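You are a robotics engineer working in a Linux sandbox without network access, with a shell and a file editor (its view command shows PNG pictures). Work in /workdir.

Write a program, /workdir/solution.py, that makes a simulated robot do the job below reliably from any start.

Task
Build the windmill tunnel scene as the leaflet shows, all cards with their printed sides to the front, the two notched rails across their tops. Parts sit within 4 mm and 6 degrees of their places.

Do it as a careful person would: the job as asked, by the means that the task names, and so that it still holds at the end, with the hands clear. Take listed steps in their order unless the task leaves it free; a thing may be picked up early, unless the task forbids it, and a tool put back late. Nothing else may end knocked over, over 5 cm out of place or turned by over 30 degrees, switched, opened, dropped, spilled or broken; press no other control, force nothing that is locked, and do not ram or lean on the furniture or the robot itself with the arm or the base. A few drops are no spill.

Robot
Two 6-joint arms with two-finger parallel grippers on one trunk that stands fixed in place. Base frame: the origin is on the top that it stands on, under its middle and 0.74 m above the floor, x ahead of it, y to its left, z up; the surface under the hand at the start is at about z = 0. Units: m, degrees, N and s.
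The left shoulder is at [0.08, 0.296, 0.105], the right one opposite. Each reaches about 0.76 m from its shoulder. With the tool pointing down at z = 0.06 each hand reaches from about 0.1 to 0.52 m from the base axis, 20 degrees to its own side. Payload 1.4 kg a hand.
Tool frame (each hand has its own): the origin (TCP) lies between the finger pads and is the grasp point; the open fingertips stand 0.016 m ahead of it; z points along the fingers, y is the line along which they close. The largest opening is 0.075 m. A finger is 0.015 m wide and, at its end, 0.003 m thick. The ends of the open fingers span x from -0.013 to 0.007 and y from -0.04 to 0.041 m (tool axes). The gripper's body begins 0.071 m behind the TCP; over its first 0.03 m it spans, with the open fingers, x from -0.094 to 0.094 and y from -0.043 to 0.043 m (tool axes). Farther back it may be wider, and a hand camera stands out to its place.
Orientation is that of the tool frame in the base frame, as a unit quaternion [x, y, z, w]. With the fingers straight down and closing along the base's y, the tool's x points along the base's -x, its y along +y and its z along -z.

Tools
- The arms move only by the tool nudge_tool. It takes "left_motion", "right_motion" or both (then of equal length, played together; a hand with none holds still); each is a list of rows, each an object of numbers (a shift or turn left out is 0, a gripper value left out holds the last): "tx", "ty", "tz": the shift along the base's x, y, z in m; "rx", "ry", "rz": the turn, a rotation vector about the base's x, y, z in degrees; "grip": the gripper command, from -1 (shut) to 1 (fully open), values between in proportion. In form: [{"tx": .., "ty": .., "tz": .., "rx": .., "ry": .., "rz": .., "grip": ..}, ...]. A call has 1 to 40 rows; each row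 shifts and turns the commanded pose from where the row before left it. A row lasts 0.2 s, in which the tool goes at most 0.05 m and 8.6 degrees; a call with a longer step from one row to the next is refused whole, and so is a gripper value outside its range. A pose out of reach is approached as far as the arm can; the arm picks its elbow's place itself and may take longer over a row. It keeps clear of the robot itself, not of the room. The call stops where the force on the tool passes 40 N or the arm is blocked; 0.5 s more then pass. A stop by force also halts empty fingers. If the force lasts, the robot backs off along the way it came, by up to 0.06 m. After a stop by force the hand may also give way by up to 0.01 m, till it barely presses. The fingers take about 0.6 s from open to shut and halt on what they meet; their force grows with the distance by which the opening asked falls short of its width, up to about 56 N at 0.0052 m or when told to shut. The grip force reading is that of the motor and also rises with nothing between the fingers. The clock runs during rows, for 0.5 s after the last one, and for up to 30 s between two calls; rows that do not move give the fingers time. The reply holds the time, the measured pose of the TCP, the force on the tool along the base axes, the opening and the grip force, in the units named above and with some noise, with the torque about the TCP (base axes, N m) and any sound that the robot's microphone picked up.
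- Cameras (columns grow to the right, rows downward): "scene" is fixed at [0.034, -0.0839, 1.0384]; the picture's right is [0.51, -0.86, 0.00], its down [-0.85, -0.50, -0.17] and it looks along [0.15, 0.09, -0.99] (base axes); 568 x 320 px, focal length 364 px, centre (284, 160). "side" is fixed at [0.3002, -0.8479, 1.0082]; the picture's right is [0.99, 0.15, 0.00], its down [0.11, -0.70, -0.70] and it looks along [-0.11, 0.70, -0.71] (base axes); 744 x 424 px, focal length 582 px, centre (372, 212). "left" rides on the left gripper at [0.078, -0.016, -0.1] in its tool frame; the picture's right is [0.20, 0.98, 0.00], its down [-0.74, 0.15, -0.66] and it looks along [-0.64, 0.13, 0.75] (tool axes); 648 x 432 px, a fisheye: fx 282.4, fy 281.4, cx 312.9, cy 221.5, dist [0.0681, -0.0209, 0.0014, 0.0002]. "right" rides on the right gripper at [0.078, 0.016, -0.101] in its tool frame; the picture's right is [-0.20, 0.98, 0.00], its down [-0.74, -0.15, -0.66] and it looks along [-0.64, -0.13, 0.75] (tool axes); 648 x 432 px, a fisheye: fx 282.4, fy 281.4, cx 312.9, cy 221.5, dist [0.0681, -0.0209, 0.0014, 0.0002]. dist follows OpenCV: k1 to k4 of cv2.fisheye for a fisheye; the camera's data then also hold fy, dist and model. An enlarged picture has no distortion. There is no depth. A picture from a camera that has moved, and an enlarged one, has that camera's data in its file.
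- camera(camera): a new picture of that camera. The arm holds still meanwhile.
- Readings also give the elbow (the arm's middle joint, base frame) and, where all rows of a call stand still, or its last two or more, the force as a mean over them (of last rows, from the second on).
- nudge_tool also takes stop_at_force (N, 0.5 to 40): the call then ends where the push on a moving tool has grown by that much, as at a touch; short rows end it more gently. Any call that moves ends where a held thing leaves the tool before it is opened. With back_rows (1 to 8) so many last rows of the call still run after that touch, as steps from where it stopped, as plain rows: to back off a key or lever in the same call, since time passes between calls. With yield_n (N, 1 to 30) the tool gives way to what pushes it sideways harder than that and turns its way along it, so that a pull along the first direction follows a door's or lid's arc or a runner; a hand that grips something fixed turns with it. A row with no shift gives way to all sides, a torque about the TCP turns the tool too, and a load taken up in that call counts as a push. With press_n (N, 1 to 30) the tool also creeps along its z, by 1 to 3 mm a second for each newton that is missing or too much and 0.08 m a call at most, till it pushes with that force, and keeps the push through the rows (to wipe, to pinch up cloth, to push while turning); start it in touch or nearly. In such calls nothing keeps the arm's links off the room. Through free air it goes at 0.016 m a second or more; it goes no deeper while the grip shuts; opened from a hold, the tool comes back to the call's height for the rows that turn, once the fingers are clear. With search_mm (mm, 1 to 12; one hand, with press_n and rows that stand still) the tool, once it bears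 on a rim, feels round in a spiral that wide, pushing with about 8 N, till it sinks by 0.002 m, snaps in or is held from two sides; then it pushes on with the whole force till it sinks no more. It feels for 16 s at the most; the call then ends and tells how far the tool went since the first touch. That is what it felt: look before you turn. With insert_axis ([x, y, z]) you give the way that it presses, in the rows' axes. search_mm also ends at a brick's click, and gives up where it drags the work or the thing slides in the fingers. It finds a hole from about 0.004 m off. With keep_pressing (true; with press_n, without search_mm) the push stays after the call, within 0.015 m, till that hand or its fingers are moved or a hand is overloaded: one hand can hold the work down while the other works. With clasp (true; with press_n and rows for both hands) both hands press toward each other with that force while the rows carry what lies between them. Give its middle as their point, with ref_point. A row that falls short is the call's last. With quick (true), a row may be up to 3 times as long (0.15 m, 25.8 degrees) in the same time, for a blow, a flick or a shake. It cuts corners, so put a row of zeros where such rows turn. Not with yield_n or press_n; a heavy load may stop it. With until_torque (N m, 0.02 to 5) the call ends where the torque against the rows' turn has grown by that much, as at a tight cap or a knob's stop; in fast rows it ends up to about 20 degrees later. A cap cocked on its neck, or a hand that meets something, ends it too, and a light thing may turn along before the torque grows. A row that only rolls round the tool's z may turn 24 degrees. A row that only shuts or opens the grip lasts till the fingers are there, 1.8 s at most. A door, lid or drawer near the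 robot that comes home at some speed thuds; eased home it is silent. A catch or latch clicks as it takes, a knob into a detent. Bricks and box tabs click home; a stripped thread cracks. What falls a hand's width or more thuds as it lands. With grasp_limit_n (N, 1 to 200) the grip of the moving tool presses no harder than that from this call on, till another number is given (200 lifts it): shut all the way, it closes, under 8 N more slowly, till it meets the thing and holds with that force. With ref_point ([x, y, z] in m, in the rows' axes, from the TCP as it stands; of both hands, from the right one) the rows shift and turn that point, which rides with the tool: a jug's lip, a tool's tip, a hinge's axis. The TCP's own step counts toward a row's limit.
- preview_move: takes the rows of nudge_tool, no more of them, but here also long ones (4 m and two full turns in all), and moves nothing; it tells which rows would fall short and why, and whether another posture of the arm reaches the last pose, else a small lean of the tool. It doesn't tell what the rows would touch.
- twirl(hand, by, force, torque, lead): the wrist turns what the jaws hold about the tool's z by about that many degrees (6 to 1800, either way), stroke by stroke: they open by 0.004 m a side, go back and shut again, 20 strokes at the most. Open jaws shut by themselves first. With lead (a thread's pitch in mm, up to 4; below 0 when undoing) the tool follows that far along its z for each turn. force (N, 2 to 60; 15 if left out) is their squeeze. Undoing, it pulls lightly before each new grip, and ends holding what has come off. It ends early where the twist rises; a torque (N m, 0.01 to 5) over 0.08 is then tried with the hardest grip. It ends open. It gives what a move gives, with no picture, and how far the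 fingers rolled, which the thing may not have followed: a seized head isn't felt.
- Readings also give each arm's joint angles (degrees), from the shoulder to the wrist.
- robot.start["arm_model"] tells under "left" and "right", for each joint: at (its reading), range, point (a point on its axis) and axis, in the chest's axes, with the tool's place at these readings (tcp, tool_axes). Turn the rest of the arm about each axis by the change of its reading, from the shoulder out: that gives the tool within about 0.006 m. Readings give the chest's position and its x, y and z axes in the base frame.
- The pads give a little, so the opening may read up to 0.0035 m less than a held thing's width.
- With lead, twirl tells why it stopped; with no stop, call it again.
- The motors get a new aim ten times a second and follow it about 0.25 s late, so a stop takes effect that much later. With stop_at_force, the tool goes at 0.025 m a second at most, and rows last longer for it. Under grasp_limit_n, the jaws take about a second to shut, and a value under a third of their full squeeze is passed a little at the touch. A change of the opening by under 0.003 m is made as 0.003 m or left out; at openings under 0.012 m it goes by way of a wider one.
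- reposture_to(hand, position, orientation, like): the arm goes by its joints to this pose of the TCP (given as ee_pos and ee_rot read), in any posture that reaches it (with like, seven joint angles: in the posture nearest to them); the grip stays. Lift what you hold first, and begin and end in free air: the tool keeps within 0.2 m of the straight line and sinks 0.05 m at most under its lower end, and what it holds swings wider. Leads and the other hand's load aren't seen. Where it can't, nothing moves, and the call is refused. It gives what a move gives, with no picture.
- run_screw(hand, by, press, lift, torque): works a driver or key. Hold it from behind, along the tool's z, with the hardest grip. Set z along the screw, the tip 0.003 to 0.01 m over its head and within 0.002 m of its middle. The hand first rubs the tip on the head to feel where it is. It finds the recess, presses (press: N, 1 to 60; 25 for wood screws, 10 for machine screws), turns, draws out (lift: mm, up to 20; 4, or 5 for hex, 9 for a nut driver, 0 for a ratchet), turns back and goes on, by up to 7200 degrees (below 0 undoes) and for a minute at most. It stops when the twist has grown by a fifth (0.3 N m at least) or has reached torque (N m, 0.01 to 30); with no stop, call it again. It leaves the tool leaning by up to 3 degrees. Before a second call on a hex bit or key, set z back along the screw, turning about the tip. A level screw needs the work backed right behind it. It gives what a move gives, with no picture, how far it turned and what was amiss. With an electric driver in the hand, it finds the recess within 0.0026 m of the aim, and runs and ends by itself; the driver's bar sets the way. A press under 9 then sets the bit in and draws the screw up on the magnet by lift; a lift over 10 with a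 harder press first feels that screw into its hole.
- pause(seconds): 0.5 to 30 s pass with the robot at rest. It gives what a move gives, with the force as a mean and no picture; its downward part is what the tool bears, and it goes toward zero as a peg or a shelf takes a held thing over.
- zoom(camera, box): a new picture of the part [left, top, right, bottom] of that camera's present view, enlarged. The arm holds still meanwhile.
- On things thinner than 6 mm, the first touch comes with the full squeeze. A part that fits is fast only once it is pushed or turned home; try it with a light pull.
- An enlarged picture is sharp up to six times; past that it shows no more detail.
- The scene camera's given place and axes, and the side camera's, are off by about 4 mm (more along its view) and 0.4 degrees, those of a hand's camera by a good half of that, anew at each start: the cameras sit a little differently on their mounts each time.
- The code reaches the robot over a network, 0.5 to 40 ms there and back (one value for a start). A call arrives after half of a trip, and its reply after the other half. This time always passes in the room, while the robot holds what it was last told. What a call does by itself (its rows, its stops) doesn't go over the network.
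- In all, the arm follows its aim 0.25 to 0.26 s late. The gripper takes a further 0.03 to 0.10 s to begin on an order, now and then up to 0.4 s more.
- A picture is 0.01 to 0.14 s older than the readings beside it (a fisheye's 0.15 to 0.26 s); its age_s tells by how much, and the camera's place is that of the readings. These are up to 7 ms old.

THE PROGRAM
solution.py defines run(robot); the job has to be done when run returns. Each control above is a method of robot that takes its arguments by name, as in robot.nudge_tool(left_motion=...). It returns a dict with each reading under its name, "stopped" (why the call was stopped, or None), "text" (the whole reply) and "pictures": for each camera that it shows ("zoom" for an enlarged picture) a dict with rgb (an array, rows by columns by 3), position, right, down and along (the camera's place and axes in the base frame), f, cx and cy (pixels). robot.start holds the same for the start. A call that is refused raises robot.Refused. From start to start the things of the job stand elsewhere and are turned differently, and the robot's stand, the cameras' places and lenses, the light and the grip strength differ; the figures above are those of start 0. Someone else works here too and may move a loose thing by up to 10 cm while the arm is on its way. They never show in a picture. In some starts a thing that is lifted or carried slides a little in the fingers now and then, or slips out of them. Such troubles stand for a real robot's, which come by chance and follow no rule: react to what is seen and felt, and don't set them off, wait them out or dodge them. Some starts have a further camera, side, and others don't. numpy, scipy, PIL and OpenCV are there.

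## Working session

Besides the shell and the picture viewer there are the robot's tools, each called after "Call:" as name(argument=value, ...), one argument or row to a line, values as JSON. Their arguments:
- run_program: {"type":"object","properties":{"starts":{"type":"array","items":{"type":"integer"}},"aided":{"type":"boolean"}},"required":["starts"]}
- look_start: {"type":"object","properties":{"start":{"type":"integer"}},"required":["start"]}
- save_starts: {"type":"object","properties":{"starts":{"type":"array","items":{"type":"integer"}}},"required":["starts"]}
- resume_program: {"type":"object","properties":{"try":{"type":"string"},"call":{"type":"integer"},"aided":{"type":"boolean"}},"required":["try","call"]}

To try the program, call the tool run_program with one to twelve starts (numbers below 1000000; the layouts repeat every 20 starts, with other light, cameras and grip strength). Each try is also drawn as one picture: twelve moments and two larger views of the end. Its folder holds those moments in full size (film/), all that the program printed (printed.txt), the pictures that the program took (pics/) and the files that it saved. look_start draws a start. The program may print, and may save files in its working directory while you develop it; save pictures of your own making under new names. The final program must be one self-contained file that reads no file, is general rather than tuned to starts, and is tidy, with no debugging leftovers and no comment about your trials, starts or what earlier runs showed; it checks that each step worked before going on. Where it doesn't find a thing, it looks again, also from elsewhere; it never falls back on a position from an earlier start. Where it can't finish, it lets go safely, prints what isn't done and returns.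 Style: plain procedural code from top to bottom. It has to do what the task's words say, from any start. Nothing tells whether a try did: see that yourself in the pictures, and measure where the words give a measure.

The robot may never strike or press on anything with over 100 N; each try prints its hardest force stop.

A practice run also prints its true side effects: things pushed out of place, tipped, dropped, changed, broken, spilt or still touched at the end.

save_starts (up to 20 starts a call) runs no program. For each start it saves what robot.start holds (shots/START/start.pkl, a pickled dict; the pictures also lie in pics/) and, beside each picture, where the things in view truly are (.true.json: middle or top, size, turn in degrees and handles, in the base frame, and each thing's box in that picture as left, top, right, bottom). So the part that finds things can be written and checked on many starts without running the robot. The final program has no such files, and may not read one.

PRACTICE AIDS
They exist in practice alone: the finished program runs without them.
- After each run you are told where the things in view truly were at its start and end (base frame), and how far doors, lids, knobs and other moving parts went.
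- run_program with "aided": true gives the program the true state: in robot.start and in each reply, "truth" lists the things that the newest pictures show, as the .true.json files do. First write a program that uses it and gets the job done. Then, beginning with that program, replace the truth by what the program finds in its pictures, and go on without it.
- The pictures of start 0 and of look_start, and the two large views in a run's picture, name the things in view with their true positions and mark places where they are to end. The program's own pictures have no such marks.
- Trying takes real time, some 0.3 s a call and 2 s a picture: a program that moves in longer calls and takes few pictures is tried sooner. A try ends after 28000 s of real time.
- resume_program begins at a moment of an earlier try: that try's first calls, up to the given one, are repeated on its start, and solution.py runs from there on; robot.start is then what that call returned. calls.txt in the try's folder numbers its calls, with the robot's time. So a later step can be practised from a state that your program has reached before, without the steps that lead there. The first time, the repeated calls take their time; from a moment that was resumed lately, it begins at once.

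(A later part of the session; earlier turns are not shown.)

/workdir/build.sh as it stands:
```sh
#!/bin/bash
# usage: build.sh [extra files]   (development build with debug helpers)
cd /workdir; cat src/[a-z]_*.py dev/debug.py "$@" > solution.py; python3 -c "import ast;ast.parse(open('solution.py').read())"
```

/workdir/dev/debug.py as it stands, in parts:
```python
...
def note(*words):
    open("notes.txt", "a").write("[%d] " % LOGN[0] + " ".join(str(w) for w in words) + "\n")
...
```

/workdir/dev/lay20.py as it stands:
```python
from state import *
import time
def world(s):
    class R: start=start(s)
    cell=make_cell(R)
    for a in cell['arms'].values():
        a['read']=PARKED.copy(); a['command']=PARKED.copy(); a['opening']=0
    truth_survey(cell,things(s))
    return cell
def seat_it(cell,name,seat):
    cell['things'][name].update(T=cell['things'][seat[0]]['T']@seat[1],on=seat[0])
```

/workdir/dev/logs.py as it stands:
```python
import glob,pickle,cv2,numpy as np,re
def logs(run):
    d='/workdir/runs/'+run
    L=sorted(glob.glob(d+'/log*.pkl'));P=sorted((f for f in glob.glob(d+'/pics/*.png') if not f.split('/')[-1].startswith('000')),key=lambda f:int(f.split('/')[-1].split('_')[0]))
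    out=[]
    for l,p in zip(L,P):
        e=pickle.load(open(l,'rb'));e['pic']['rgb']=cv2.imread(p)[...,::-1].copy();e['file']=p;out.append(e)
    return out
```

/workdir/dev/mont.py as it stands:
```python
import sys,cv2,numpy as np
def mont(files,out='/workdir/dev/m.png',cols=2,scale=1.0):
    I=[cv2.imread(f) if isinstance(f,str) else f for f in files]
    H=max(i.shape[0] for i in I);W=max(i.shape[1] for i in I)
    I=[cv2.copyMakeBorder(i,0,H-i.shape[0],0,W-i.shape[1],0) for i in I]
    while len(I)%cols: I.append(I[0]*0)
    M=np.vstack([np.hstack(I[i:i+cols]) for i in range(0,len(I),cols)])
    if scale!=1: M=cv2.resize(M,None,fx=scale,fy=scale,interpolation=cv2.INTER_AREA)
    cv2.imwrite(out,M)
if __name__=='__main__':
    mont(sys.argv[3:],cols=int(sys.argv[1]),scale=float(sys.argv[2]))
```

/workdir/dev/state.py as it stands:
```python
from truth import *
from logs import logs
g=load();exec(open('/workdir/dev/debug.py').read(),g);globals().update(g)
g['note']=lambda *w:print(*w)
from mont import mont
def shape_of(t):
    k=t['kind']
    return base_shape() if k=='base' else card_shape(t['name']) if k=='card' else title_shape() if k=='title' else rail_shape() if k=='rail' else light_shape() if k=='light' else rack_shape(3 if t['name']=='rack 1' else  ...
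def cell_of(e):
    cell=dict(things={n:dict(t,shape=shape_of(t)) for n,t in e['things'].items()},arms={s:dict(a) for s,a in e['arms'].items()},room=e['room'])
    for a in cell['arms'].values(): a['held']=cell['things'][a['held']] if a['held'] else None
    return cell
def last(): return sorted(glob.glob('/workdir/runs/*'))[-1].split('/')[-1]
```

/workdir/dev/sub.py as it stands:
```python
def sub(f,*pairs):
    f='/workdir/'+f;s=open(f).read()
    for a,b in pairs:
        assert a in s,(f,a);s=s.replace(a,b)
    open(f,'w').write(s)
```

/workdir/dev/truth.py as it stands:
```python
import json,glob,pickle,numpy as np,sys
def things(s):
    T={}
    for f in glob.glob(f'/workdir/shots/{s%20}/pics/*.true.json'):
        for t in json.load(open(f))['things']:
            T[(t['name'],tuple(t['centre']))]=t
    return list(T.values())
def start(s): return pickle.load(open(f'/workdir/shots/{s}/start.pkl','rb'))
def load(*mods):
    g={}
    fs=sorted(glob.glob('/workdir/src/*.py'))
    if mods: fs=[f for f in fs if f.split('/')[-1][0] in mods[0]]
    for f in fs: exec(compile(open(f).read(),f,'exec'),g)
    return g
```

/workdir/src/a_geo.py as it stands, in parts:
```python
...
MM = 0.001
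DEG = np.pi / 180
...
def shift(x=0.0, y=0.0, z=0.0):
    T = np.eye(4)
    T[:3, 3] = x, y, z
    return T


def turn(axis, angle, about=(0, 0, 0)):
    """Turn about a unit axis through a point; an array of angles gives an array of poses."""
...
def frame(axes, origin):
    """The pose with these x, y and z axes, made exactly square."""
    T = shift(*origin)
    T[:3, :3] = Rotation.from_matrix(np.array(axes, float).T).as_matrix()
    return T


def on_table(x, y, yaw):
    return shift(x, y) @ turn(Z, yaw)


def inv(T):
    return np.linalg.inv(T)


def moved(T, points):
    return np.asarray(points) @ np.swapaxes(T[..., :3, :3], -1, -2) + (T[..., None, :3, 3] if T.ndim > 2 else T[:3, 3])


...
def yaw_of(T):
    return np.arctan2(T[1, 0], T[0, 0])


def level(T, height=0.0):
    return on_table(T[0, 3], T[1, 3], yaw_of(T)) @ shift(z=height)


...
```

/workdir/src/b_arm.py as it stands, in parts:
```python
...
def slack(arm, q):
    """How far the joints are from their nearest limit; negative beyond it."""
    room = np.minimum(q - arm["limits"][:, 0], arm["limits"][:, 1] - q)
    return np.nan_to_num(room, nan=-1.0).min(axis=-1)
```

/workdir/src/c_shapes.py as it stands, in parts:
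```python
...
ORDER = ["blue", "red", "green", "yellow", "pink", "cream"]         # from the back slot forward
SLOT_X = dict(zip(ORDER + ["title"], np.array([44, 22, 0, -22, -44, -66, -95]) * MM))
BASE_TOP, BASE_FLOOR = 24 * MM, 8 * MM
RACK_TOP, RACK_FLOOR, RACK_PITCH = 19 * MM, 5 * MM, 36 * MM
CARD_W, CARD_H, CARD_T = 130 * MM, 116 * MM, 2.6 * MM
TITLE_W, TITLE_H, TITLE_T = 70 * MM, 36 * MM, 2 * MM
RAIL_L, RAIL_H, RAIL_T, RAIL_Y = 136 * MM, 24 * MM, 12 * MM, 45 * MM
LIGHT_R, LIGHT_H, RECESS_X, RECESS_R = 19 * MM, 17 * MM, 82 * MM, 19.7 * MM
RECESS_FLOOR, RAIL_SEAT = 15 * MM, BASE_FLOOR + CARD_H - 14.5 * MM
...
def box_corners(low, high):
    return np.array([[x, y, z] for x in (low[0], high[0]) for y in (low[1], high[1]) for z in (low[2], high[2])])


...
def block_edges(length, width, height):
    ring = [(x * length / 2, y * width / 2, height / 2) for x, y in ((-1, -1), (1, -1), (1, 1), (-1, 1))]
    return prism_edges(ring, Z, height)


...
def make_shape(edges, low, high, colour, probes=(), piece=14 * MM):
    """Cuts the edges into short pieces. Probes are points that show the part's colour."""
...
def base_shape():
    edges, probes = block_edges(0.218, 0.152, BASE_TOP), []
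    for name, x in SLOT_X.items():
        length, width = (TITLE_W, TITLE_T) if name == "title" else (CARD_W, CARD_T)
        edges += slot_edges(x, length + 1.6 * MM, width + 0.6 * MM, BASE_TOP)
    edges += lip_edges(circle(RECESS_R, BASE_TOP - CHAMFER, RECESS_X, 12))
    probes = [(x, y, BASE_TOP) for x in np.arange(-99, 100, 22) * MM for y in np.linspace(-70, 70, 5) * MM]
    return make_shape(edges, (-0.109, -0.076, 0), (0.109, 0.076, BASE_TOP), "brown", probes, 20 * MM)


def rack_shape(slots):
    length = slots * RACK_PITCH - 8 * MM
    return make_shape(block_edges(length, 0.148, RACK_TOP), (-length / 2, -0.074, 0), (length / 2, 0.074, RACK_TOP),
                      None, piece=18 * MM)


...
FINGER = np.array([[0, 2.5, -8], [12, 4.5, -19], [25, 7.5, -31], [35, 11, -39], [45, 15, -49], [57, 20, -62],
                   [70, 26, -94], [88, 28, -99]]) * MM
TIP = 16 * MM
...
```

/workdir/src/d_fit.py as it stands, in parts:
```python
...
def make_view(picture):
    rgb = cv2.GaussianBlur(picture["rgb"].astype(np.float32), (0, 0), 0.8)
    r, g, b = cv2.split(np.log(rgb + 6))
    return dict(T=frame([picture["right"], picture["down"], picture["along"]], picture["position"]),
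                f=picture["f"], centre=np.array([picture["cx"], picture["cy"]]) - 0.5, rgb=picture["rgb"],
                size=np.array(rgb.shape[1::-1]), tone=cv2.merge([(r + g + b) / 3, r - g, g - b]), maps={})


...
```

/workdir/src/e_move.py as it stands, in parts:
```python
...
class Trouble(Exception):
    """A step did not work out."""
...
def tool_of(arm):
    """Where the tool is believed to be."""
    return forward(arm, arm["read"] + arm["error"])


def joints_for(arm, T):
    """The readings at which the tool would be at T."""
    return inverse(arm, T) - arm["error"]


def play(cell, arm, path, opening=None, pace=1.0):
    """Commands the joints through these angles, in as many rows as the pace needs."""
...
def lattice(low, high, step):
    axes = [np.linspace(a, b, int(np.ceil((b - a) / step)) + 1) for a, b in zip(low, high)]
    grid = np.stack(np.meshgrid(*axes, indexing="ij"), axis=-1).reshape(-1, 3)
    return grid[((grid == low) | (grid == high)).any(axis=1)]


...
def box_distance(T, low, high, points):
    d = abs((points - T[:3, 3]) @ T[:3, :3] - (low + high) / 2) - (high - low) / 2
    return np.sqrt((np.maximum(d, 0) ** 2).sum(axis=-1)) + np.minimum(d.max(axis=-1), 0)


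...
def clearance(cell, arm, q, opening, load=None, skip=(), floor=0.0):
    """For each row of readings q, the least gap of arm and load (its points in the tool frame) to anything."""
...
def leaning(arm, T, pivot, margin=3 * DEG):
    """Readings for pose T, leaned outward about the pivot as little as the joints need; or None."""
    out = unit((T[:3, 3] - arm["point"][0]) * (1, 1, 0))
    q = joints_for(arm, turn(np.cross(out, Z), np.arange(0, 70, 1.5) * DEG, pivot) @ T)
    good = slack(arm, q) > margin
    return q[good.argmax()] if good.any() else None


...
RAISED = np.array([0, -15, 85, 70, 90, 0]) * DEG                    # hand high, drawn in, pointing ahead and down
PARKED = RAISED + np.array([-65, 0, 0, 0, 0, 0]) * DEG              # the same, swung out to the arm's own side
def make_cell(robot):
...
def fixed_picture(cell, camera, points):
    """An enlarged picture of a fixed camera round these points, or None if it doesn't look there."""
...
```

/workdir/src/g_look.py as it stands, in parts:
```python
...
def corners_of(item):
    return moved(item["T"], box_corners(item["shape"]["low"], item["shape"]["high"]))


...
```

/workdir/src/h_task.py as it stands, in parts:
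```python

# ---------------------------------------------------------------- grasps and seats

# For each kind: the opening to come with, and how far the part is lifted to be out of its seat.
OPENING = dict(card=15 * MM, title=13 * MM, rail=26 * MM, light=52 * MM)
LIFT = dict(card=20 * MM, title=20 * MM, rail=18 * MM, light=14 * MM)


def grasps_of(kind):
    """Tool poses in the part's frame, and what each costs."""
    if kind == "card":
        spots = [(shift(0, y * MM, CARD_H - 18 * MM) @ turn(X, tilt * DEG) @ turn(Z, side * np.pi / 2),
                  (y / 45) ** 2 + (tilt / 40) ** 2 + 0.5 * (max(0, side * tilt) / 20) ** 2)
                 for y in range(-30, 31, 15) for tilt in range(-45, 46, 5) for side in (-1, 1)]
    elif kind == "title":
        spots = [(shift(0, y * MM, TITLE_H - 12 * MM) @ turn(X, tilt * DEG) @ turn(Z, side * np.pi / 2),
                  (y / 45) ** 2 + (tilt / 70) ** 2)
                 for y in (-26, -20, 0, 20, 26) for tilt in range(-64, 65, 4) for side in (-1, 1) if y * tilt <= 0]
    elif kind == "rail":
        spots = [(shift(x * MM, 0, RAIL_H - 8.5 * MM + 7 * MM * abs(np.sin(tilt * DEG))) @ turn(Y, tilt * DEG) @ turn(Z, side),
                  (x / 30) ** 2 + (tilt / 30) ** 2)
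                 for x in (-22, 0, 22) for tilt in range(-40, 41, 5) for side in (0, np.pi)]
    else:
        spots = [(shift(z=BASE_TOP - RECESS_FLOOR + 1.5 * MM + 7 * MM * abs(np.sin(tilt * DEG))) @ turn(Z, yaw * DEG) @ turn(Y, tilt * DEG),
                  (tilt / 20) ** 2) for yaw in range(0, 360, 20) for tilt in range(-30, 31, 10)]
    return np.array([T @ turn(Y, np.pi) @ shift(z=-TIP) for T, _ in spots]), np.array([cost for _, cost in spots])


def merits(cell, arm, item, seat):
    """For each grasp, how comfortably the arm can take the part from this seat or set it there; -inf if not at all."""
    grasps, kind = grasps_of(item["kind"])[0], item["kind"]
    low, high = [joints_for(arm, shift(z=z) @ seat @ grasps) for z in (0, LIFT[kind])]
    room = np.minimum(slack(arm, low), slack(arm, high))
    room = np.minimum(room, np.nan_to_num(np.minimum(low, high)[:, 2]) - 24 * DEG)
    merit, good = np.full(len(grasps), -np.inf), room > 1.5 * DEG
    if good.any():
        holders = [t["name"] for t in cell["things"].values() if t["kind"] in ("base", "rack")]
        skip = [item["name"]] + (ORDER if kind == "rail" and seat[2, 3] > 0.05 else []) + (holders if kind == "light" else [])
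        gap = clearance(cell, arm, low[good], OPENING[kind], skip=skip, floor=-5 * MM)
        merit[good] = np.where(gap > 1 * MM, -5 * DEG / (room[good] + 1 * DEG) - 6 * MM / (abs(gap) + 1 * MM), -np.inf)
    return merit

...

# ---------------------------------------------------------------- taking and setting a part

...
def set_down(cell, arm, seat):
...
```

```bash
cd /workdir/dev && python3 - <<'E'
from state import *
g['debug_fit']=lambda *a:None
L=logs('011_start0')
for i,e in enumerate(L):
    if e['tag']=='hand' and i in(50,49,42,55,60,59): print(i+1,e['file'].split('/')[-1],e['side'])
mont([L[51]['file'],L[56]['file'],L[59]['file']],cols=3,scale=0.9)
print([ (t['name'],t['centre'],t['size'],t.get('tilt')) for t in L[-1]['truth']])
E
```

```text
43 297_zoom.png left
50 369_zoom.png left
51 371_zoom.png left
56 420_zoom.png left
60 465_zoom.png left
[('slotted base', [0.353, 0.106, 0.012], [0.152, 0.218, 0.024], 0), ('cream arch card', [0.287, 0.105, 0.066], [0.13, 0.003, 0.116], 0), ('pink tulip card', [0.309, 0.105, 0.066], [0.13, 0.003, 0.116], 0), ('yellow fence card', [0.331, 0.105, 0.066], [0.13, 0.003, 0.116], 0), ('green tree card', [0.353, 0.106, 0.066], [0.13, 0.003, 0.116], 0), ('red windmill card', [0.373, 0.107, 0.073], [0.13, 0.003, 0.116], 8), ('blue sky card', [0.397, 0.106, 0.066], [0.13, 0.003, 0.116], 0), ('white title card', [0.26, -0.178, 0.023], [0.07, 0.002, 0.036], 0), ('battery tea light', [0.434, 0.107, 0.033], [0.038, 0.038, 0.035], 0), ('notched top rail', [0.161, 0.311, 0.012], [0.012, 0.136, 0.024], 0), ('notched top rail', [0.222, 0.279, 0.012], [0.012, 0.136, 0.024], 0), ('thumb nut', [0.177, -0.48, 0.006], [0.023, 0.023, 0.012], 0), ('red clamp bar', [0.188, -0.63, 0.005], [0.16, 0.024, 0.01], 0), ('letter e block', [0.24, -0.485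, 0.012], [0.02, 0.034, 0.023], 0), ('brad tin', [0.255, 0.655, 0.008], [0.044, 0.044, 0.016], 0), ('letter n block', [0.24, -0.417, 0.012], [0.032, 0.034, 0.023], 0)]
```

View /workdir/dev/m.png

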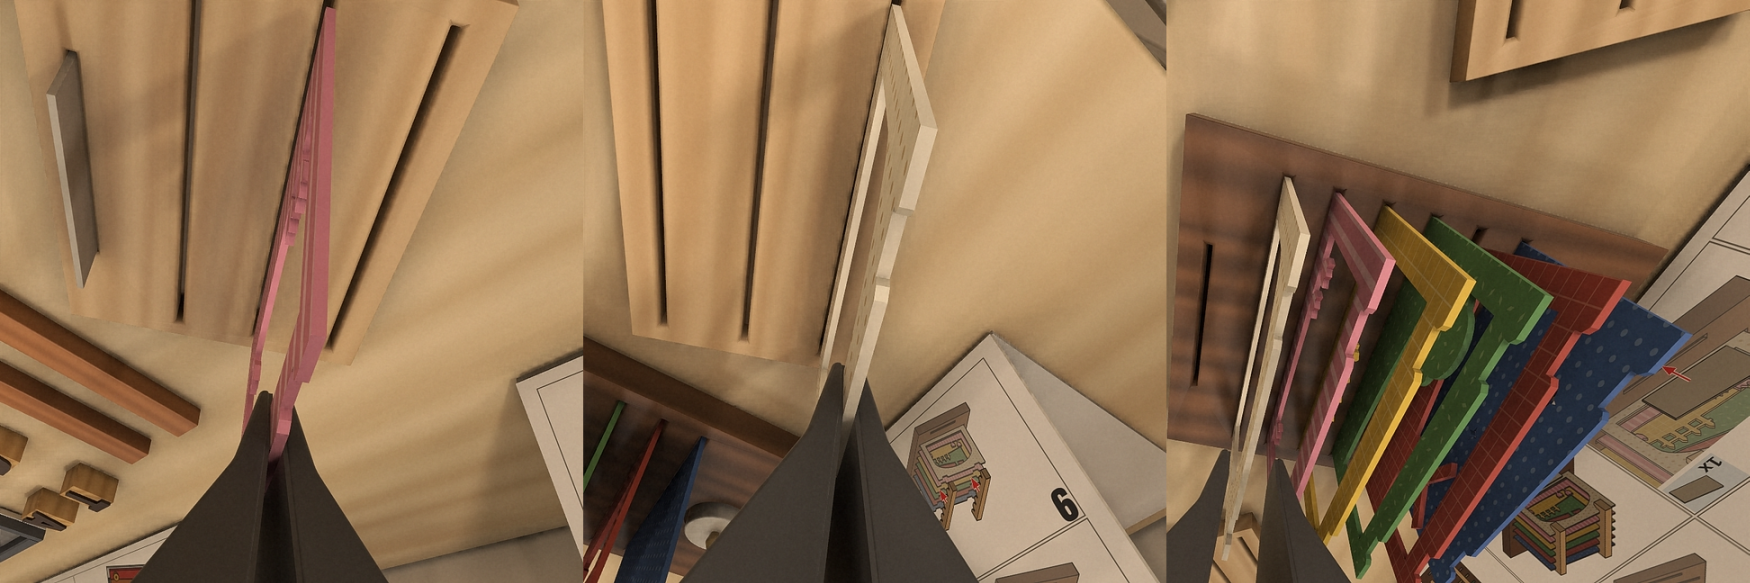

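```bash
cd /workdir && python3 - <<'E'
s=open('src/h_task.py').read()
i=s.index('# ---------------------------------------------------------------- taking and setting a part')
rest=s[i:]
head='''

# ---------------------------------------------------------------- grasps and seats
# A seat is the name of a base or rack, or None for the table, with a pose in that thing's frame.

# For each kind: the opening to come and go with, and how far the part is lifted to be out of its seat.
OPENING = dict(card=14 * MM, title=9 * MM, rail=26 * MM, light=52 * MM)
LIFT = dict(card=20 * MM, title=20 * MM, rail=18 * MM, light=14 * MM)


def grasps_of(kind):
    """Tool poses in the part's frame, and what each costs."""
    if kind == "card":
        spots = [(shift(0, y * MM, CARD_H - 18 * MM) @ turn(X, tilt * DEG) @ turn(Z, side * np.pi / 2),
                  (y / 45) ** 2 + (tilt / 40) ** 2 + 0.5 * min(max(0, side * tilt) / 20, 1.5) ** 2)
                 for y in range(-45, 46, 15) for tilt in range(-70, 71, 5) for side in (-1, 1)
                 if abs(tilt) <= 45 and abs(y) <= 30 or abs(y) >= 30 and y * tilt < 0]
    elif kind == "title":
        spots = [(shift(0, -np.sign(tilt) * y * MM, TITLE_H - 9.5 * MM) @ turn(X, tilt * DEG) @ turn(Z, side * np.pi / 2),
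                  (y / 30) ** 2)
                 for y in (0, 22, 24, 26, 28) for tilt in range(-50, 51, 2) for side in (-1, 1) if (abs(tilt) > 30) == (y > 0)]
    elif kind == "rail":
        spots = [(shift(x * MM, 0, RAIL_H - 10 * MM + 7 * MM * abs(np.sin(tilt * DEG))) @ turn(Y, tilt * DEG) @ turn(Z, side),
                  (x / 30) ** 2 + (tilt / 30) ** 2)
                 for x in (-22, 0, 22) for tilt in range(-40, 41, 5) for side in (0, np.pi)]
    else:
        spots = [(shift(z=BASE_TOP - RECESS_FLOOR + 1.5 * MM + 7 * MM * abs(np.sin(tilt * DEG))) @ turn(Z, yaw * DEG) @ turn(Y, tilt * DEG),
                  (tilt / 20) ** 2) for yaw in range(0, 360, 20) for tilt in range(-30, 31, 10)]
    return np.array([T @ turn(Y, np.pi) @ shift(z=-TIP) for T, _ in spots]), np.array([cost for _, cost in spots])


def pose_of(cell, seat):
    return cell["things"][seat[0]]["T"] @ seat[1] if seat[0] else seat[1]


def seat_of(cell, item):
    """Where the part stands, with the lean that it has in its slot taken out."""
    local = inv(cell["things"][item["on"]]["T"]) @ item["T"] if item["on"] else item["T"]
    return item["on"], level(local, local[2, 3]) if item["on"] else local


def merits(cell, arm, item, seat, grasps):
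    """For each grasp, how comfortably the arm can take the part from this seat or set it there; -inf if not at all."""
    kind = item["kind"]
    low, high = [joints_for(arm, shift(z=z) @ pose_of(cell, seat) @ grasps) for z in (0, LIFT[kind])]
    room = np.minimum(slack(arm, low), slack(arm, high))
    room = np.minimum(room, np.nan_to_num(np.minimum(low, high)[:, 2]) - 24 * DEG)
    merit, good = np.full(len(grasps), -np.inf), room > 1.5 * DEG
    if good.any():
        skip = [item["name"]] + (ORDER if kind == "rail" and seat[0] else [seat[0]] if kind in ("light", "title") else [])
        gap = clearance(cell, arm, low[good], OPENING[kind], skip=skip, floor=-5 * MM)
        merit[good] = np.where(gap > 1 * MM, -5 * DEG / (room[good] + 1 * DEG) - 6 * MM / (abs(gap) + 1 * MM), -np.inf)
    return merit


def places_of(cell, name):
    """Where the part belongs on the base; a list, as some parts may be turned."""
    if name == "light":
        return [("base", shift(RECESS_X, 0, RECESS_FLOOR) @ turn(Z, yaw * DEG)) for yaw in range(0, 360, 20)]
    if name.startswith("rail"):
        taken = [np.sign(seat_of(cell, t)[1][1, 3]) for t in cell["things"].values()
                 if t["kind"] == "rail" and t["on"] and t["name"] != name]
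        return [("base", shift(-11 * MM, side * RAIL_Y, RAIL_SEAT) @ turn(Z, yaw))
                for side in (-1, 1) for yaw in (0, np.pi) if side not in taken]
    return [("base", shift(SLOT_X[name], 0, BASE_FLOOR))]


def stations(cell, item):
    """Free slots, or free spots on the table, where the part can be put down to be taken anew."""
    others = [t for t in cell["things"].values() if t is not item]
    if item["kind"] in ("card", "title"):
        seats = [(t["name"], shift(x, 0, t["shape"]["floor"]) @ turn(Z, yaw)) for t in others if t["kind"] in ("base", "rack")
                 for x in t["shape"][item["kind"] + " slots"] for yaw in (0, np.pi)]
        return [s for s in seats if all(np.linalg.norm(pose_of(cell, s)[:3, 3] - t["T"][:3, 3]) > 8 * MM
                                        for t in others if t["on"])]
    seats = [(None, on_table(x, y, yaw * DEG)) for x in (0.15, 0.2, 0.25, 0.3) for y in np.arange(-0.15, 0.31, 0.075)
             for yaw in (range(0, 360, 45) if item["kind"] == "rail" else [0])]
    outline = lattice(item["shape"]["low"], item["shape"]["high"], 0.017)
    return [s for s in seats if all(box_distance(t["T"], t["shape"]["low"], t["shape"]["high"], moved(s[1], outline)).min() > 0.025
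                                    for t in others)]


def next_move(cell, item, places):
    """The arm, grasp and seat with which the best way of the part to one of its places begins.

    If no single grasp serves well both where it is and where it belongs, the way leads over stations."""
    arms, (grasps, cost) = list(cell["arms"].values()), grasps_of(item["kind"])
    rated = lambda seats: np.array([[merits(cell, arm, item, seat, grasps) - cost / 2 for arm in arms] for seat in seats])
    source, seats = rated([seat_of(cell, item)])[0], list(places)
    table, onward = rated(seats), np.zeros(len(seats))
    if (source + table).max() < -4.5 and (free := stations(cell, item)):
        seats, table, onward = seats + free, np.vstack([table, rated(free)]), np.r_[onward, [-np.inf] * len(free)]
        for _ in range(2):
            best = (table + onward[:, None, None]).max(axis=0)
            onward = np.maximum(onward, (table + best).max(axis=(1, 2)) - 1)
    total = source + table + onward[:, None, None]
    if not np.isfinite(total.max()):
        raise Trouble("no grasp for the %s" % item["name"])
    seat, arm, grasp = np.unravel_index(total.argmax(), total.shape)
    note("==", item["name"], arms[arm]["side"], "merit %.1f %.1f" % (total.max(), onward[seat]), seats[seat][0], seats[seat][1][:2, 3] / MM, grasps[grasp][:3, 2], moved(grasps[grasp], TIP * Z) / MM)
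    return arms[arm], grasps[grasp], seats[seat], seat < len(places)


'''
open('src/h_task.py','w').write(head)
open('src/i_do.py','w').write(rest)
E
cd dev && python3 - <<'E'
from sub import sub
sub('src/c_shapes.py',
('''    return make_shape(edges, (-0.109, -0.076, 0), (0.109, 0.076, BASE_TOP), "brown", probes, 20 * MM)''',
'''    shape = make_shape(edges, (-0.109, -0.076, 0), (0.109, 0.076, BASE_TOP), "brown", probes, 20 * MM)
    return {**shape, "floor": BASE_FLOOR, "card slots": [SLOT_X[name] for name in ORDER], "title slots": []}'''),
('''    length = slots * RACK_PITCH - 8 * MM
    return make_shape(block_edges(length, 0.148, RACK_TOP), (-length / 2, -0.074, 0), (length / 2, 0.074, RACK_TOP),
                      None, piece=18 * MM)''',
'''    """The rack with four slots has a short one in front, for the title card."""
    length, x = slots * RACK_PITCH - 8 * MM, (np.arange(slots) - (slots - 1) / 2) * RACK_PITCH
    shape = make_shape(block_edges(length, 0.148, RACK_TOP), (-length / 2, -0.074, 0), (length / 2, 0.074, RACK_TOP),
                       None, piece=18 * MM)
    return {**shape, "floor": RACK_FLOOR, "card slots": x[-3:], "title slots": x[:-3]}'''))
E
cat > t12.py <<'E'
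from lay20 import *
import sys
t0=time.time()
last_note=[None]
g['note']=lambda *w:last_note.__setitem__(0,w)
for s in map(int,sys.argv[1:]) if sys.argv[1:] else range(20):
    cell=world(s);row=[]
    for name in ["light"]+ORDER+["rail 1","rail 2","title"]:
        it=cell['things'][name];txt=''
        try:
            for k in range(4):
                arm,grasp,seat,done=next_move(cell,it,places_of(cell,name))
                txt+=arm['side'][0]+(last_note[0][3].split()[1] if k==0 else '')+('' if done else '>%s '%seat[0])
                it.update(T=pose_of(cell,seat),on=seat[0])
                if done: break
            if name=='title': txt+=' %s %s'%(last_note[0][-2],last_note[0][-1])
        except Trouble:
            txt+='-'+''.join('%2d'%min(99,np.isfinite(merits(cell,a,it,st,grasps_of(it['kind'])[0])).sum()) for st in (seat_of(cell,it),places_of(cell,name)[0]) for a in cell['arms'].values())
            seat_it(cell,name,places_of(cell,name)[0])
        row.append(txt)
    print('%2d'%s,'|'.join(row))
print(time.time()-t0)
E
python3 t12.py
```

```text
 0 l-1.6|l-1.5|l-2.8|l-2.7|l-1.7|l-2.4|l-1.7|r-3.3|l-1.1|-489918 0
 1 l-1.3|l-1.7|r-2.9|r-2.9|l-1.9|r-2.3|l-1.8|l-1.9|l-1.2|-126318 0
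 2 l-1.2|l-1.8|l-3.1|r-3.0|l-1.9|r-2.3|l-2.0|l-1.2|l-1.4|- 29918 0
 3 l-0.9|l-1.6|r-2.2|r-2.5|l-1.7|r-1.9|l-2.5|l-1.3|l-1.2|-5099 0 0
 4 l-0.9|l-1.7|l-2.4|l-3.1|l-1.8|r-2.5|l-2.0|l-2.7|l-1.0|-129918 0
 5 r-2.4|l-1.6|r-2.4|r-2.4|l-1.7|r-1.9|l-1.9|l-1.2|l-1.2|- 699 0 0
 6 l-1.2|l-1.4|l-2.1|r-2.6|l-1.6|r-2.1|l-1.7|l-2.6|l-1.1|-135618 0
 7 l-0.9|l-1.6|r-6.2>base l|r-7.0>base l|l-2.1|l-6.1>rack 1 l|l-2.6|l-1.1|l-1.3|- 599 0 0
 8 l-1.0|l-2.0|l-2.5|l-3.5|l-1.8|l-2.8|l-2.2|l-1.1|l-1.2|-519918 0
 9 l-1.1|l-1.9|r-3.3|r-3.1|l-1.8|r-2.3|l-2.2|l-1.2|l-1.2|- 79918 0
10 l-1.2|l-2.4|l-2.8|l-3.3|l-2.1|l-2.7|l-5.5>rack 1 l|l-1.1|l-1.3|-499918 0
11 r-1.4|l-2.0|r-2.5|r-2.5|l-1.8|r-2.0|l-1.9|l-1.7|r-1.7|-469918 0
12 l-1.0|l-1.8|l-2.4|r-3.0|l-1.8|r-2.2|l-2.1|l-2.6|l-1.1|- 39818 0
13 l-1.0|l-2.7|r-3.5|r-3.5|l-2.0|r-2.6|- 0 09848|l-1.3|l-1.3|- 96218 0
14 l-1.1|l-2.0|l-3.4|l-3.6|l-2.0|l-3.3|l-2.5|l-1.1|l-1.4|-459918 0
15 l-1.1|l-2.2|l-2.8|r-3.4|l-1.9|r-2.6|l-3.1|l-1.7|l-1.2|-225718 0
16 l-1.0|l-2.0|r-3.0|r-2.9|l-1.8|r-2.2|l-2.2|l-1.1|l-1.2|-436218 0
17 l-0.9|l-2.5|r-5.3>rack 2 l|r-7.6>rack 2 l|l-2.4|r-5.6>rack 2 l|l-5.4|l-1.2|l-1.9|-4999 3 0
18 l-1.1|l-1.9|r-2.9|r-3.0|l-1.8|r-2.3|l-2.0|l-1.1|l-1.2|-109918 0
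19 l-1.0|l-1.6|l-2.6|l-3.0|l-1.7|l-2.4|l-1.8|l-1.2|l-1.1|-106118 0
23.474161624908447
```

```bash
cd /workdir/dev && cat > t13.py <<'E'
from lay20 import *
import sys
def why(cell,arm,it,seat,G):
    kind=it['kind']
    low,high=[joints_for(arm,shift(z=z)@pose_of(cell,seat)@G) for z in (0,LIFT[kind])]
    out=[]
    sk=[it['name'],seat[0]]
    gap=clearance(cell,arm,low,OPENING[kind],skip=sk,floor=-5*MM)[0]
    worst=[n for n in cell['things'] if n not in sk and clearance(cell,arm,low,OPENING[kind],skip=sk+[n],floor=-5*MM)[0]>gap+1e-5]
    if clearance(dict(cell,room=[]),arm,low,OPENING[kind],skip=sk,floor=-5*MM)[0]>gap+1e-5: worst=['room']
    return '%s %4.0f %4.0f %s'%(arm['side'][0],min(slack(arm,low),slack(arm,high))/DEG,gap/MM,','.join(worst))
if __name__=='__main__':
  for s in range(20):
    cell=world(s)
    for name in ["light"]+ORDER+["rail 1","rail 2"]: seat_it(cell,name,places_of(cell,name)[0])
    it=cell['things']['title'];row=[]
    for seat in (seat_of(cell,it),places_of(cell,'title')[0]):
        for arm in cell['arms'].values():
          for sg in ((-1,1) if seat[0]!='base' or s in (7,17) else ((-1,) if arm['side']=='left' else (1,))):
            t=sg*44
            G=shift(0,-sg*26*MM,TITLE_H-9.5*MM)@turn(X,t*DEG)@turn(Z,-sg*np.pi/2)@turn(Y,np.pi)@shift(z=-TIP)
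            row.append('%-18s'%why(cell,arm,it,seat,G))
    print('%2d'%s,'|'.join(row))
  print(G[:3,:3])
E
python3 t13.py
```

```text
 0 l  -49   22       |l  -57   60       |r   14   22       |r   11   22       |l   22    3 cream |r  -28    3 cream 
 1 l   -1  -34 rail 1|l  -57   59 room  |r  -57   60       |r   -2   22       |l   28    3 cream |r  -41    3 cream 
 2 l   -8  -30 cream |l  -57   40 room  |r  -24  -30 cream |r    8   22       |l   11    3 cream |r  -19    1 rack 2
 3 l   -6    2 base  |l  -57   60       |r  -57   60       |r   11   22       |l    5  -32       |r  -46    3 cream 
 4 l  -29  -32 rail 1|l  -57   60       |r  -19  -32 rail 1|r   26   22       |l   17    3 cream |r  -26    3 cream 
 5 l  -41  -33 cream |l  -57   46 room  |r   -3  -33 cream |r   31   22       |l  -27    3 cream |r   -8    1 rack 2
 6 l   20  -34 blue  |l  -57   18 room  |r  -57   60       |r  -46   22       |l   17    3 cream |r  -42    3 cream 
 7 l    1  -39 rail 2|l  -57   32 room  |r  -22  -39 rail 2|r    7   22       |l  -57   60       |l   22  -15 room  |r  -12    2 rack 2|r  -57   60       
 8 l  -16  -36 rail 1|l  -57   51 room  |r  -28  -36 rail 1|r   10   22       |l   18    3 cream |r  -17    1 rack 2
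 9 l   -3  -26 rail 1|l  -57   57 room  |r  -57  -26 rail 1|r   13   22       |l   12    3 cream |r  -22    3 cream 
10 l  -49   -5 base  |l  -57   60       |r   -0   -5 base  |r   24   22       |l    9    3 cream |r  -16    1 rack 2
11 l  -46   13 rail 1|l  -57   28 room  |r    2   13 rail 1|r   23   22       |l   10    3 cream |r  -29    3 cream 
12 l  -16  -28 yellow|l  -57   56 room  |r  -34  -28 yellow|r   10   22       |l    6    3 cream |r  -20    1 rack 2
13 l    9  -35 rail 1|l  -57   60       |r  -57   60       |r   -2   22       |l    9    3 cream |r  -16    3 cream 
14 l  -53    6 base  |l  -57   60       |r    7    6 base  |r   11   22       |l   13    3 cream |r  -15    3 cream 
15 l   28  -36       |l  -57   36 room  |r  -57   60       |r  -39   22       |l   23    3 cream |r  -24    1 rack 2
16 l   23   -7 base  |l  -57   55 room  |r  -57   60       |r  -17   22       |l    8    3 cream |r  -21    3 cream 
17 l  -60   18 base  |l  -57   60       |r    7   18 base  |r   14   22       |l  -57   60       |l   20    1 rack 1|r   -1  -11 room  |r  -57   60       
18 l  -40  -29 rail 1|l  -57   60       |r   -4  -29 rail 1|r   29   22       |l   19    3 cream |r  -32    3 cream 
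19 l   10  -31 red   |l  -57   59 room  |r  -57   60       |r  -19   22       |l   29    3 cream |r  -44    3 cream 
[[-0.   1.   0. ]
 [ 0.7  0.   0.7]
 [ 0.7  0.  -0.7]]
```

```bash
cd /workdir
cat > dev/x_hand.py <<'E'

def run(robot):
    cell = make_cell(robot)
    cell["views"] = {c: make_view(p) for c, p in robot.start["pictures"].items() if c in ("scene", "side")}
    for arm in cell["arms"].values():
        T = tool_of(arm)
        up = [leaning(arm, shift(z=s) @ T, moved(T, TIP * Z) + s * Z) for s in (0.02, 0.04, 0.06)]
        play(cell, arm, up + [np.r_[up[-1][0], RAISED[1:]], PARKED])
    arm = cell["arms"]["right"]
    for roll in (-90, -45, 0, 45, 90):
        q = np.array([0, 5, 120, 20, 90, roll]) * DEG
        play(cell, arm, [q] * 4, 0.02 if roll else 0)
        fixed_picture(cell, "side", moved(tool_of(arm), box_corners((-0.1, -0.05, -0.1), (0.03, 0.05, 0.02))))
    for q in ([0, 5, 120, 20, 170, 0], [0, 5, 120, 20, 170, 90], [0, 5, 120, -20, 170, 0]):
        play(cell, arm, [np.array(q) * DEG] * 4, 0.02)
        fixed_picture(cell, "side", moved(tool_of(arm), box_corners((-0.1, -0.05, -0.1), (0.03, 0.05, 0.02))))
E
./build.sh dev/x_hand.py
```

```text
(no output)
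```

Call:
run_program(
  starts=[0],
  aided=true,
)

```text
start 0: the program ran to its end; ended at 37 s after 18 calls; force stops 0; side effects: none; picture: runs/012_start0/film.png
truly, at the start (base frame, m): slotted base middle [0.353, 0.106, 0.012], turned -89.0 degrees; cream arch card middle [0.392, 0.311, 0.063], turned -67.0 degrees; pink tulip card middle [0.32, -0.136, 0.063], turned -56.0 degrees; yellow fence card middle [0.325, 0.284, 0.063], turned -67.0 degrees; green tree card middle [0.35, -0.116, 0.063], turned -56.0 degrees; red windmill card middle [0.291, -0.157, 0.063], turned -56.0 degrees; blue sky card middle [0.358, 0.298, 0.063], turned -67.0 degrees; white title card middle [0.26, -0.178, 0.023], turned -56.0 degrees; battery tea light middle [0.077, 0.074, 0.018], turned -74.0 degrees; notched top rail middle [0.161, 0.311, 0.012], turned 22.0 degrees; notched top rail middle [0.222, 0.279, 0.012], turned 1.0 degrees; card rack middle [0.36, 0.298, 0.01], turned -67.0 degrees; spacing stick middle [0.31, -0.29, 0.007], turned 0.0 degrees; spacing stick middle [0.31, -0.345, 0.007], turned 0.0 degrees; letter t block middle [0.39, -0.417, 0.012], turned -90.0 degrees; letter d block middle [0.315, -0.417, 0.012], turned -90.0 degrees
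truly, at the end (base frame, m): slotted base middle [0.353, 0.106, 0.012], turned -89.0 degrees; cream arch card middle [0.392, 0.311, 0.063], turned -67.0 degrees; pink tulip card middle [0.335, -0.109, 0.063], turned -42.0 degrees; yellow fence card middle [0.325, 0.284, 0.063], turned -67.0 degrees; green tree card middle [0.358, -0.083, 0.063], turned -42.0 degrees; red windmill card middle [0.311, -0.134, 0.063], turned -42.0 degrees; blue sky card middle [0.358, 0.298, 0.063], turned -67.0 degrees; white title card middle [0.285, -0.163, 0.023], turned -42.0 degrees; battery tea light middle [0.077, 0.074, 0.018], turned -74.0 degrees; notched top rail middle [0.161, 0.311, 0.012], turned 22.0 degrees; notched top rail middle [0.222, 0.279, 0.012], turned 1.0 degrees; letter a block middle [0.39, -0.485, 0.012], turned -90.0 degrees; leaf block middle [0.315, -0.485, 0.012], turned -90.0 degrees; spacing stick middle [0.31, -0.345, 0.007], turned 0.0 degrees; type leaflet middle [0.579, -0.63, 0.133], turned -90.0 degrees; type chase middle [0.325, -0.63, 0.013], turned -90.0 degrees
```

```bash
cd /workdir && python3 dev/mont.py 3 0.8 $(ls runs/012_start0/pics/*zoom.png)
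```

```text
(no output)
```

View /workdir/dev/m.png

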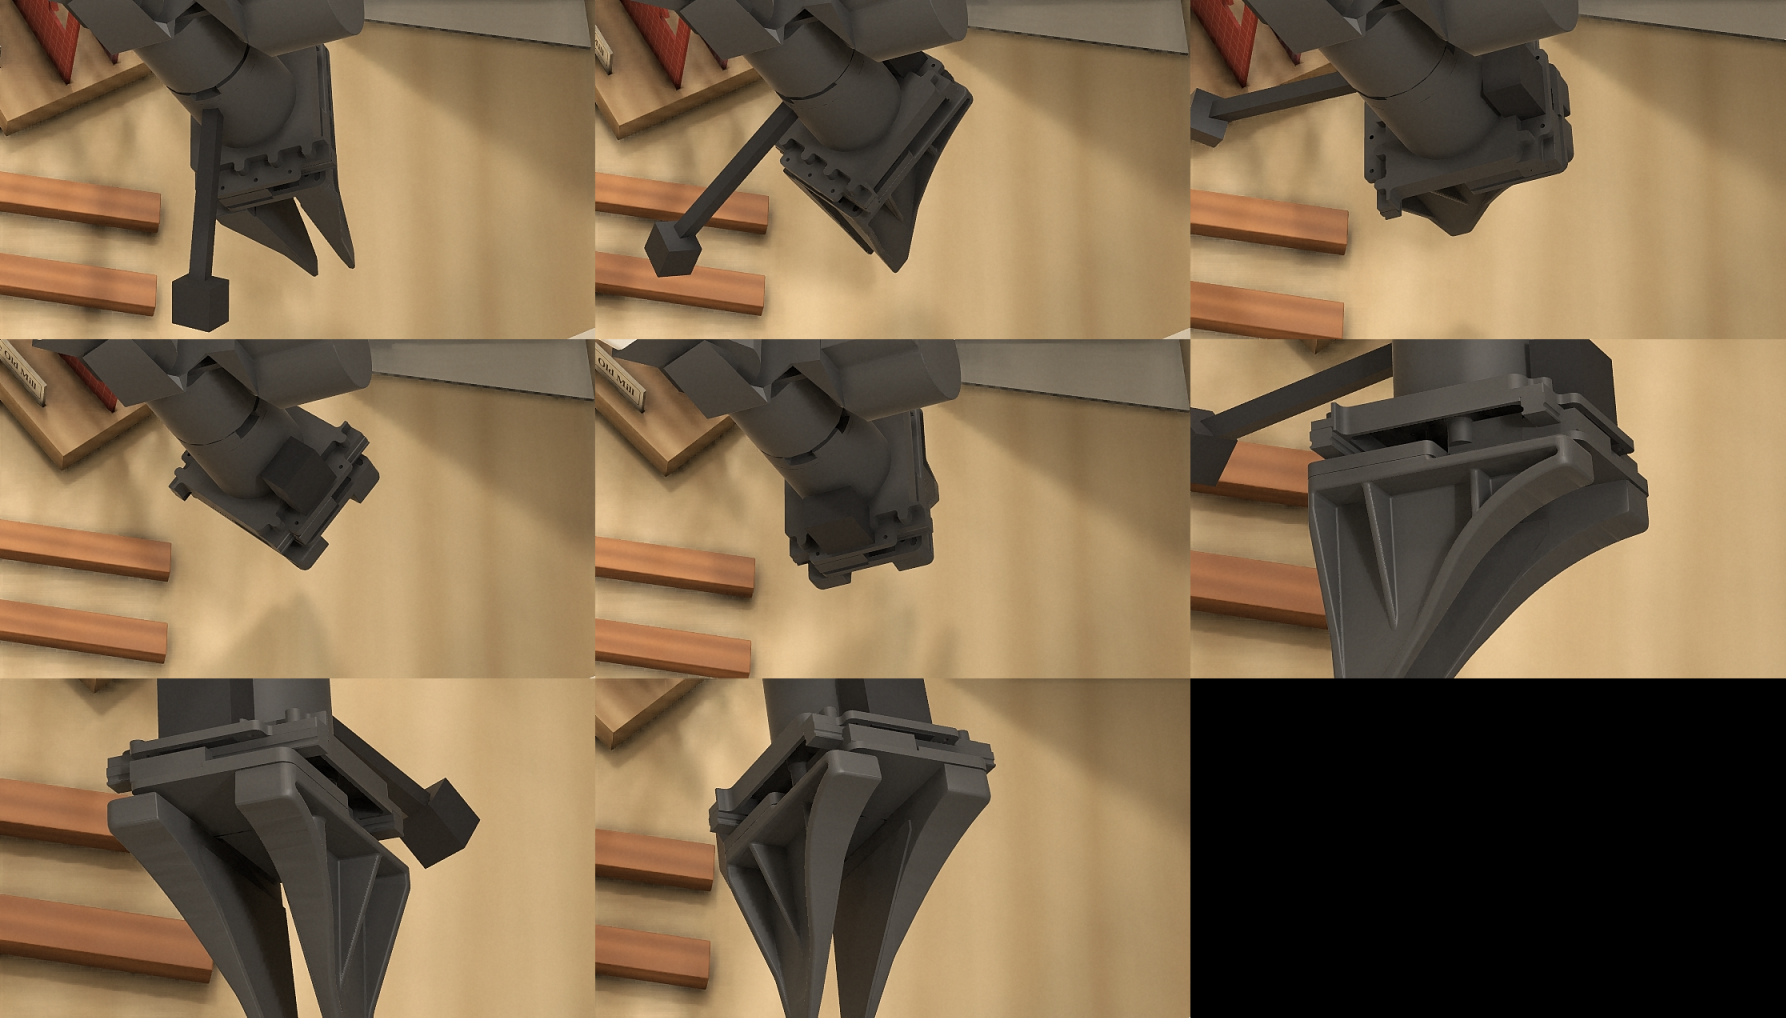

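```bash
cd /workdir/dev && cat > t14.py <<'E'
from lay20 import *
def dense(opening,eye):
    P=[]
    ds=np.arange(0,88.1,2)*MM
    for d in ds:
        th=np.interp(d,FINGER[:,0],FINGER[:,1]);far=np.interp(d,FINGER[:,0],FINGER[:,2])
        for x in np.linspace(far,7*MM,3+int((7*MM-far)/0.003)):
            for s in(-1,1): P.append((x,s*(opening/2+th),TIP-d))
    P+=list(lattice((-0.1,-0.047,-0.097),(0.007,0.047,-0.073),0.004))
    P+=list(lattice(eye+(0.008,0,-0.009)-np.array([.016]*3),eye+(0.008,0,-0.009)+np.array([.016]*3),0.008))
    return np.array(P)
if __name__=='__main__':
  cell=world(0)
  for name in ["light"]+ORDER+["rail 1","rail 2"]: seat_it(cell,name,places_of(cell,name)[0])
  B=inv(cell['things']['base']['T'])
  obs=[(B@cell['things'][n]['T'],cell['things'][n]['shape']['low'],cell['things'][n]['shape']['high']) for n in('cream','rail 1','rail 2','base','pink')]
  P=dense(7*MM,cell['arms']['left']['eye'][:3,3])
  print('tilt>0: motor down'); tilts=range(-64,51,6)
  print('lean eng '+' '.join('%6d'%t for t in tilts))
  for lean,eng in((0,16),(0,8),(3,8),(4,8),(5,7),(6,6),(8,5),(10,4.5),(12,4),(15,3)):
    row=[]
    for t in tilts:
        best=(-99,0)
        for y0 in range(-28,29,4):
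            if abs(y0)>24 and y0*t>0: continue
            G=shift(0,y0*MM,TITLE_H-8*MM)@turn(X,t*DEG)@turn(Z,-np.pi/2)@turn(Y,np.pi)@shift(z=-TIP)
            T=shift(SLOT_X['title'],0,BASE_TOP-2*MM)@turn(Y,-lean*DEG)@shift(z=(2-eng)*MM)@G
            p=moved(T,P);gap=min([box_distance(*o,p).min() for o in obs]+[p[:,2].min()])
            best=max(best,(gap/MM,y0))
        row.append('%3.0f%3d'%best)
    print('%4d %3d '%(lean,eng)+' '.join(row))
E
python3 t14.py
```

```text
tilt>0: motor down
lean eng    -64    -58    -52    -46    -40    -34    -28    -22    -16    -10     -4      2      8     14     20     26     32     38     44     50
   0  16  -8 28  -5  8  -5-12  -5-16  -6-16  -5  8  -5  0  -5 28  -6 16  -5-16  -5-16  -5-16  -6-28  -5  8  -2-28  -1-24  -1-12  -1-28   2-28   4-28
   0   8  -3 28  -5  0  -5-24  -5-24  -6 12  -5-24  -4-12  -4  0  -5 12  -6 -4  -5-24  -5-28  -6 -8  -6  4  -5-28  -1-28  -1-20  -1-28   2-28   5-28
   3   8  -1 28  -3 28  -5-24  -5-24  -5-12  -3-24  -3-12  -4  0  -5 12  -6 16  -5-24  -5-28  -5 24  -6 24  -5-28   1-28   2-28   3-28   5-28   8-28
   4   8  -2 28  -2 28  -4 28  -5-24  -5 12  -2-24  -2-12  -2  0  -4 12  -5  8  -5-24  -5-28  -5 24  -6 24  -5-28   1-28   4-28   4-28   7-28   9-28
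   5   7  -2 28  -1 28  -2 28  -4 28  -5 28  -2-24  -1-16  -1 -4  -2  8  -4 20  -5 24  -5-28  -6-28  -6-28  -5-28   0-28   5-28   6-28   8-28  10-28
   6   6  -1 28   1 28  -1 28  -2 28  -3 28  -1-24   1-16   0 -4  -1  8  -2 16  -3 28  -4-28  -4-28  -4-28  -4-28  -0-28   6-28   7-28   9-28  11-28
   8   5  -1 28   4 28   2 28   1 28   0 28   0 28   3-20   4 -8   3  4   1 12   1 24  -0-28  -0-28  -0-28  -0-28   1-28   5-28  10-28  12-28  13-28
  10   4  -2 28   8 28   6 28   5 28   4 28   3 28   5-20   7-12   6  0   5 12   4 24   3-28   3-28   3-28   3-28   3-28   7-28  12-28  14-28  14-24
  12   4  -2 28  12 28  10 28   8 28   7 28   7 28   7-20  10-16  10 -4   9  8   8 20   7-28   7-28   6-28   6-28   6-28   9-28  13-28  17-28  14-20
  15   3  -2 28  12 28  15 28  14 28  13 28  12 28  13-24  16-20  16 -8  15  4  14 16  12-28  10-28   9-28   9-28  12-28  13-28  16-28  17-28  14-16
```

```bash
cd /workdir/dev && python3 - <<'E'
from lay20 import *
from t13 import why
for s in range(20):
    cell=world(s)
    T=things(s)
    print(s,'far %.3f'%(cell['room'][-1][0][0,3]-.005),'basefar %.3f'%corners_of(cell['things']['base'])[:,0].max(),[(t['name'],t['centre'],t['size']) for t in T if 'leaflet' in t['name']],set(t['centre'][0] for t in T if 'stick' in t['name']), cell['things']['cream']['T'][:2,3]*1000, '%.0f'%(yaw_of(cell['things']['cream']['T'])/DEG))
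cell=world(13);it=cell['things']['cream']
for y,t in((0,0),(0,30),(0,-30),(30,-45),(-30,45),(45,-60),(-45,60),(45,-70),(-45,70)):
    print(y,t,[why(cell,cell['arms']['left'],it,seat_of(cell,it),shift(0,y*MM,CARD_H-18*MM)@turn(X,t*DEG)@turn(Z,sd*np.pi/2)@turn(Y,np.pi)@shift(z=-TIP)) for sd in(-1,1)])
E
```

```text
0 far 0.463 basefar 0.463 [] {0.31} [390.2 310.2] 23
1 far 0.456 basefar 0.439 [] {0.31} [414.1 345.6] -17
2 far 0.492 basefar 0.492 [] {0.36} [420.  276.9] 3
3 far 0.471 basefar 0.334 [] {0.36} [448.  279.2] -6
4 far 0.451 basefar 0.438 [] {0.36} [432.  360.1] -3
5 far 0.431 basefar 0.431 [] {0.31} [417.  244.1] -1
6 far 0.405 basefar 0.390 [] {0.31} [378.  350.7] 10
7 far 0.448 basefar 0.448 [] {0.31} [416.  245.1] -4
8 far 0.494 basefar 0.494 [] {0.36} [432.  341.9] 3
9 far 0.484 basefar 0.461 [] {0.36} [436. 314.] 0
10 far 0.502 basefar 0.502 [] {0.36} [481. 263.] 1
11 far 0.452 basefar 0.452 [] {0.31} [403.  238.2] -7
12 far 0.452 basefar 0.452 [] {0.36} [427.  312.1] -4
13 far 0.515 basefar 0.491 [] {0.36} [472. 314.] 1
14 far 0.515 basefar 0.515 [] {0.36} [443.  282.1] -2
15 far 0.476 basefar 0.476 [] {0.36} [457. 348.] 1
16 far 0.511 basefar 0.464 [] {0.36} [435.  293.1] -2
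17 far 0.519 basefar 0.519 [] {0.36} [490.  288.2] -7
18 far 0.447 basefar 0.442 [] {0.36} [422.  284.3] -9
19 far 0.454 basefar 0.454 [] {0.31} [403.1 339.7] -13
0 0 ['l   -1   18 blue', 'l   -1   18 blue']
0 30 ['l   -3    9 blue', 'l   -5   15 blue']
0 -30 ['l   -7   15 blue', 'l   -5    9 blue']
30 -45 ['l  -21   13 blue', 'l  -19   13 blue']
-30 45 ['l  -15   13 blue', 'l  -18   13 blue']
45 -60 ['l  -57   16 blue', 'l  -57   16 blue']
-45 60 ['l  -32   15 blue', 'l  -40   16 blue']
45 -70 ['l  -57   60 ', 'l  -57   60 ']
-45 70 ['l  -47   15 base', 'l  -57   16 blue']
```

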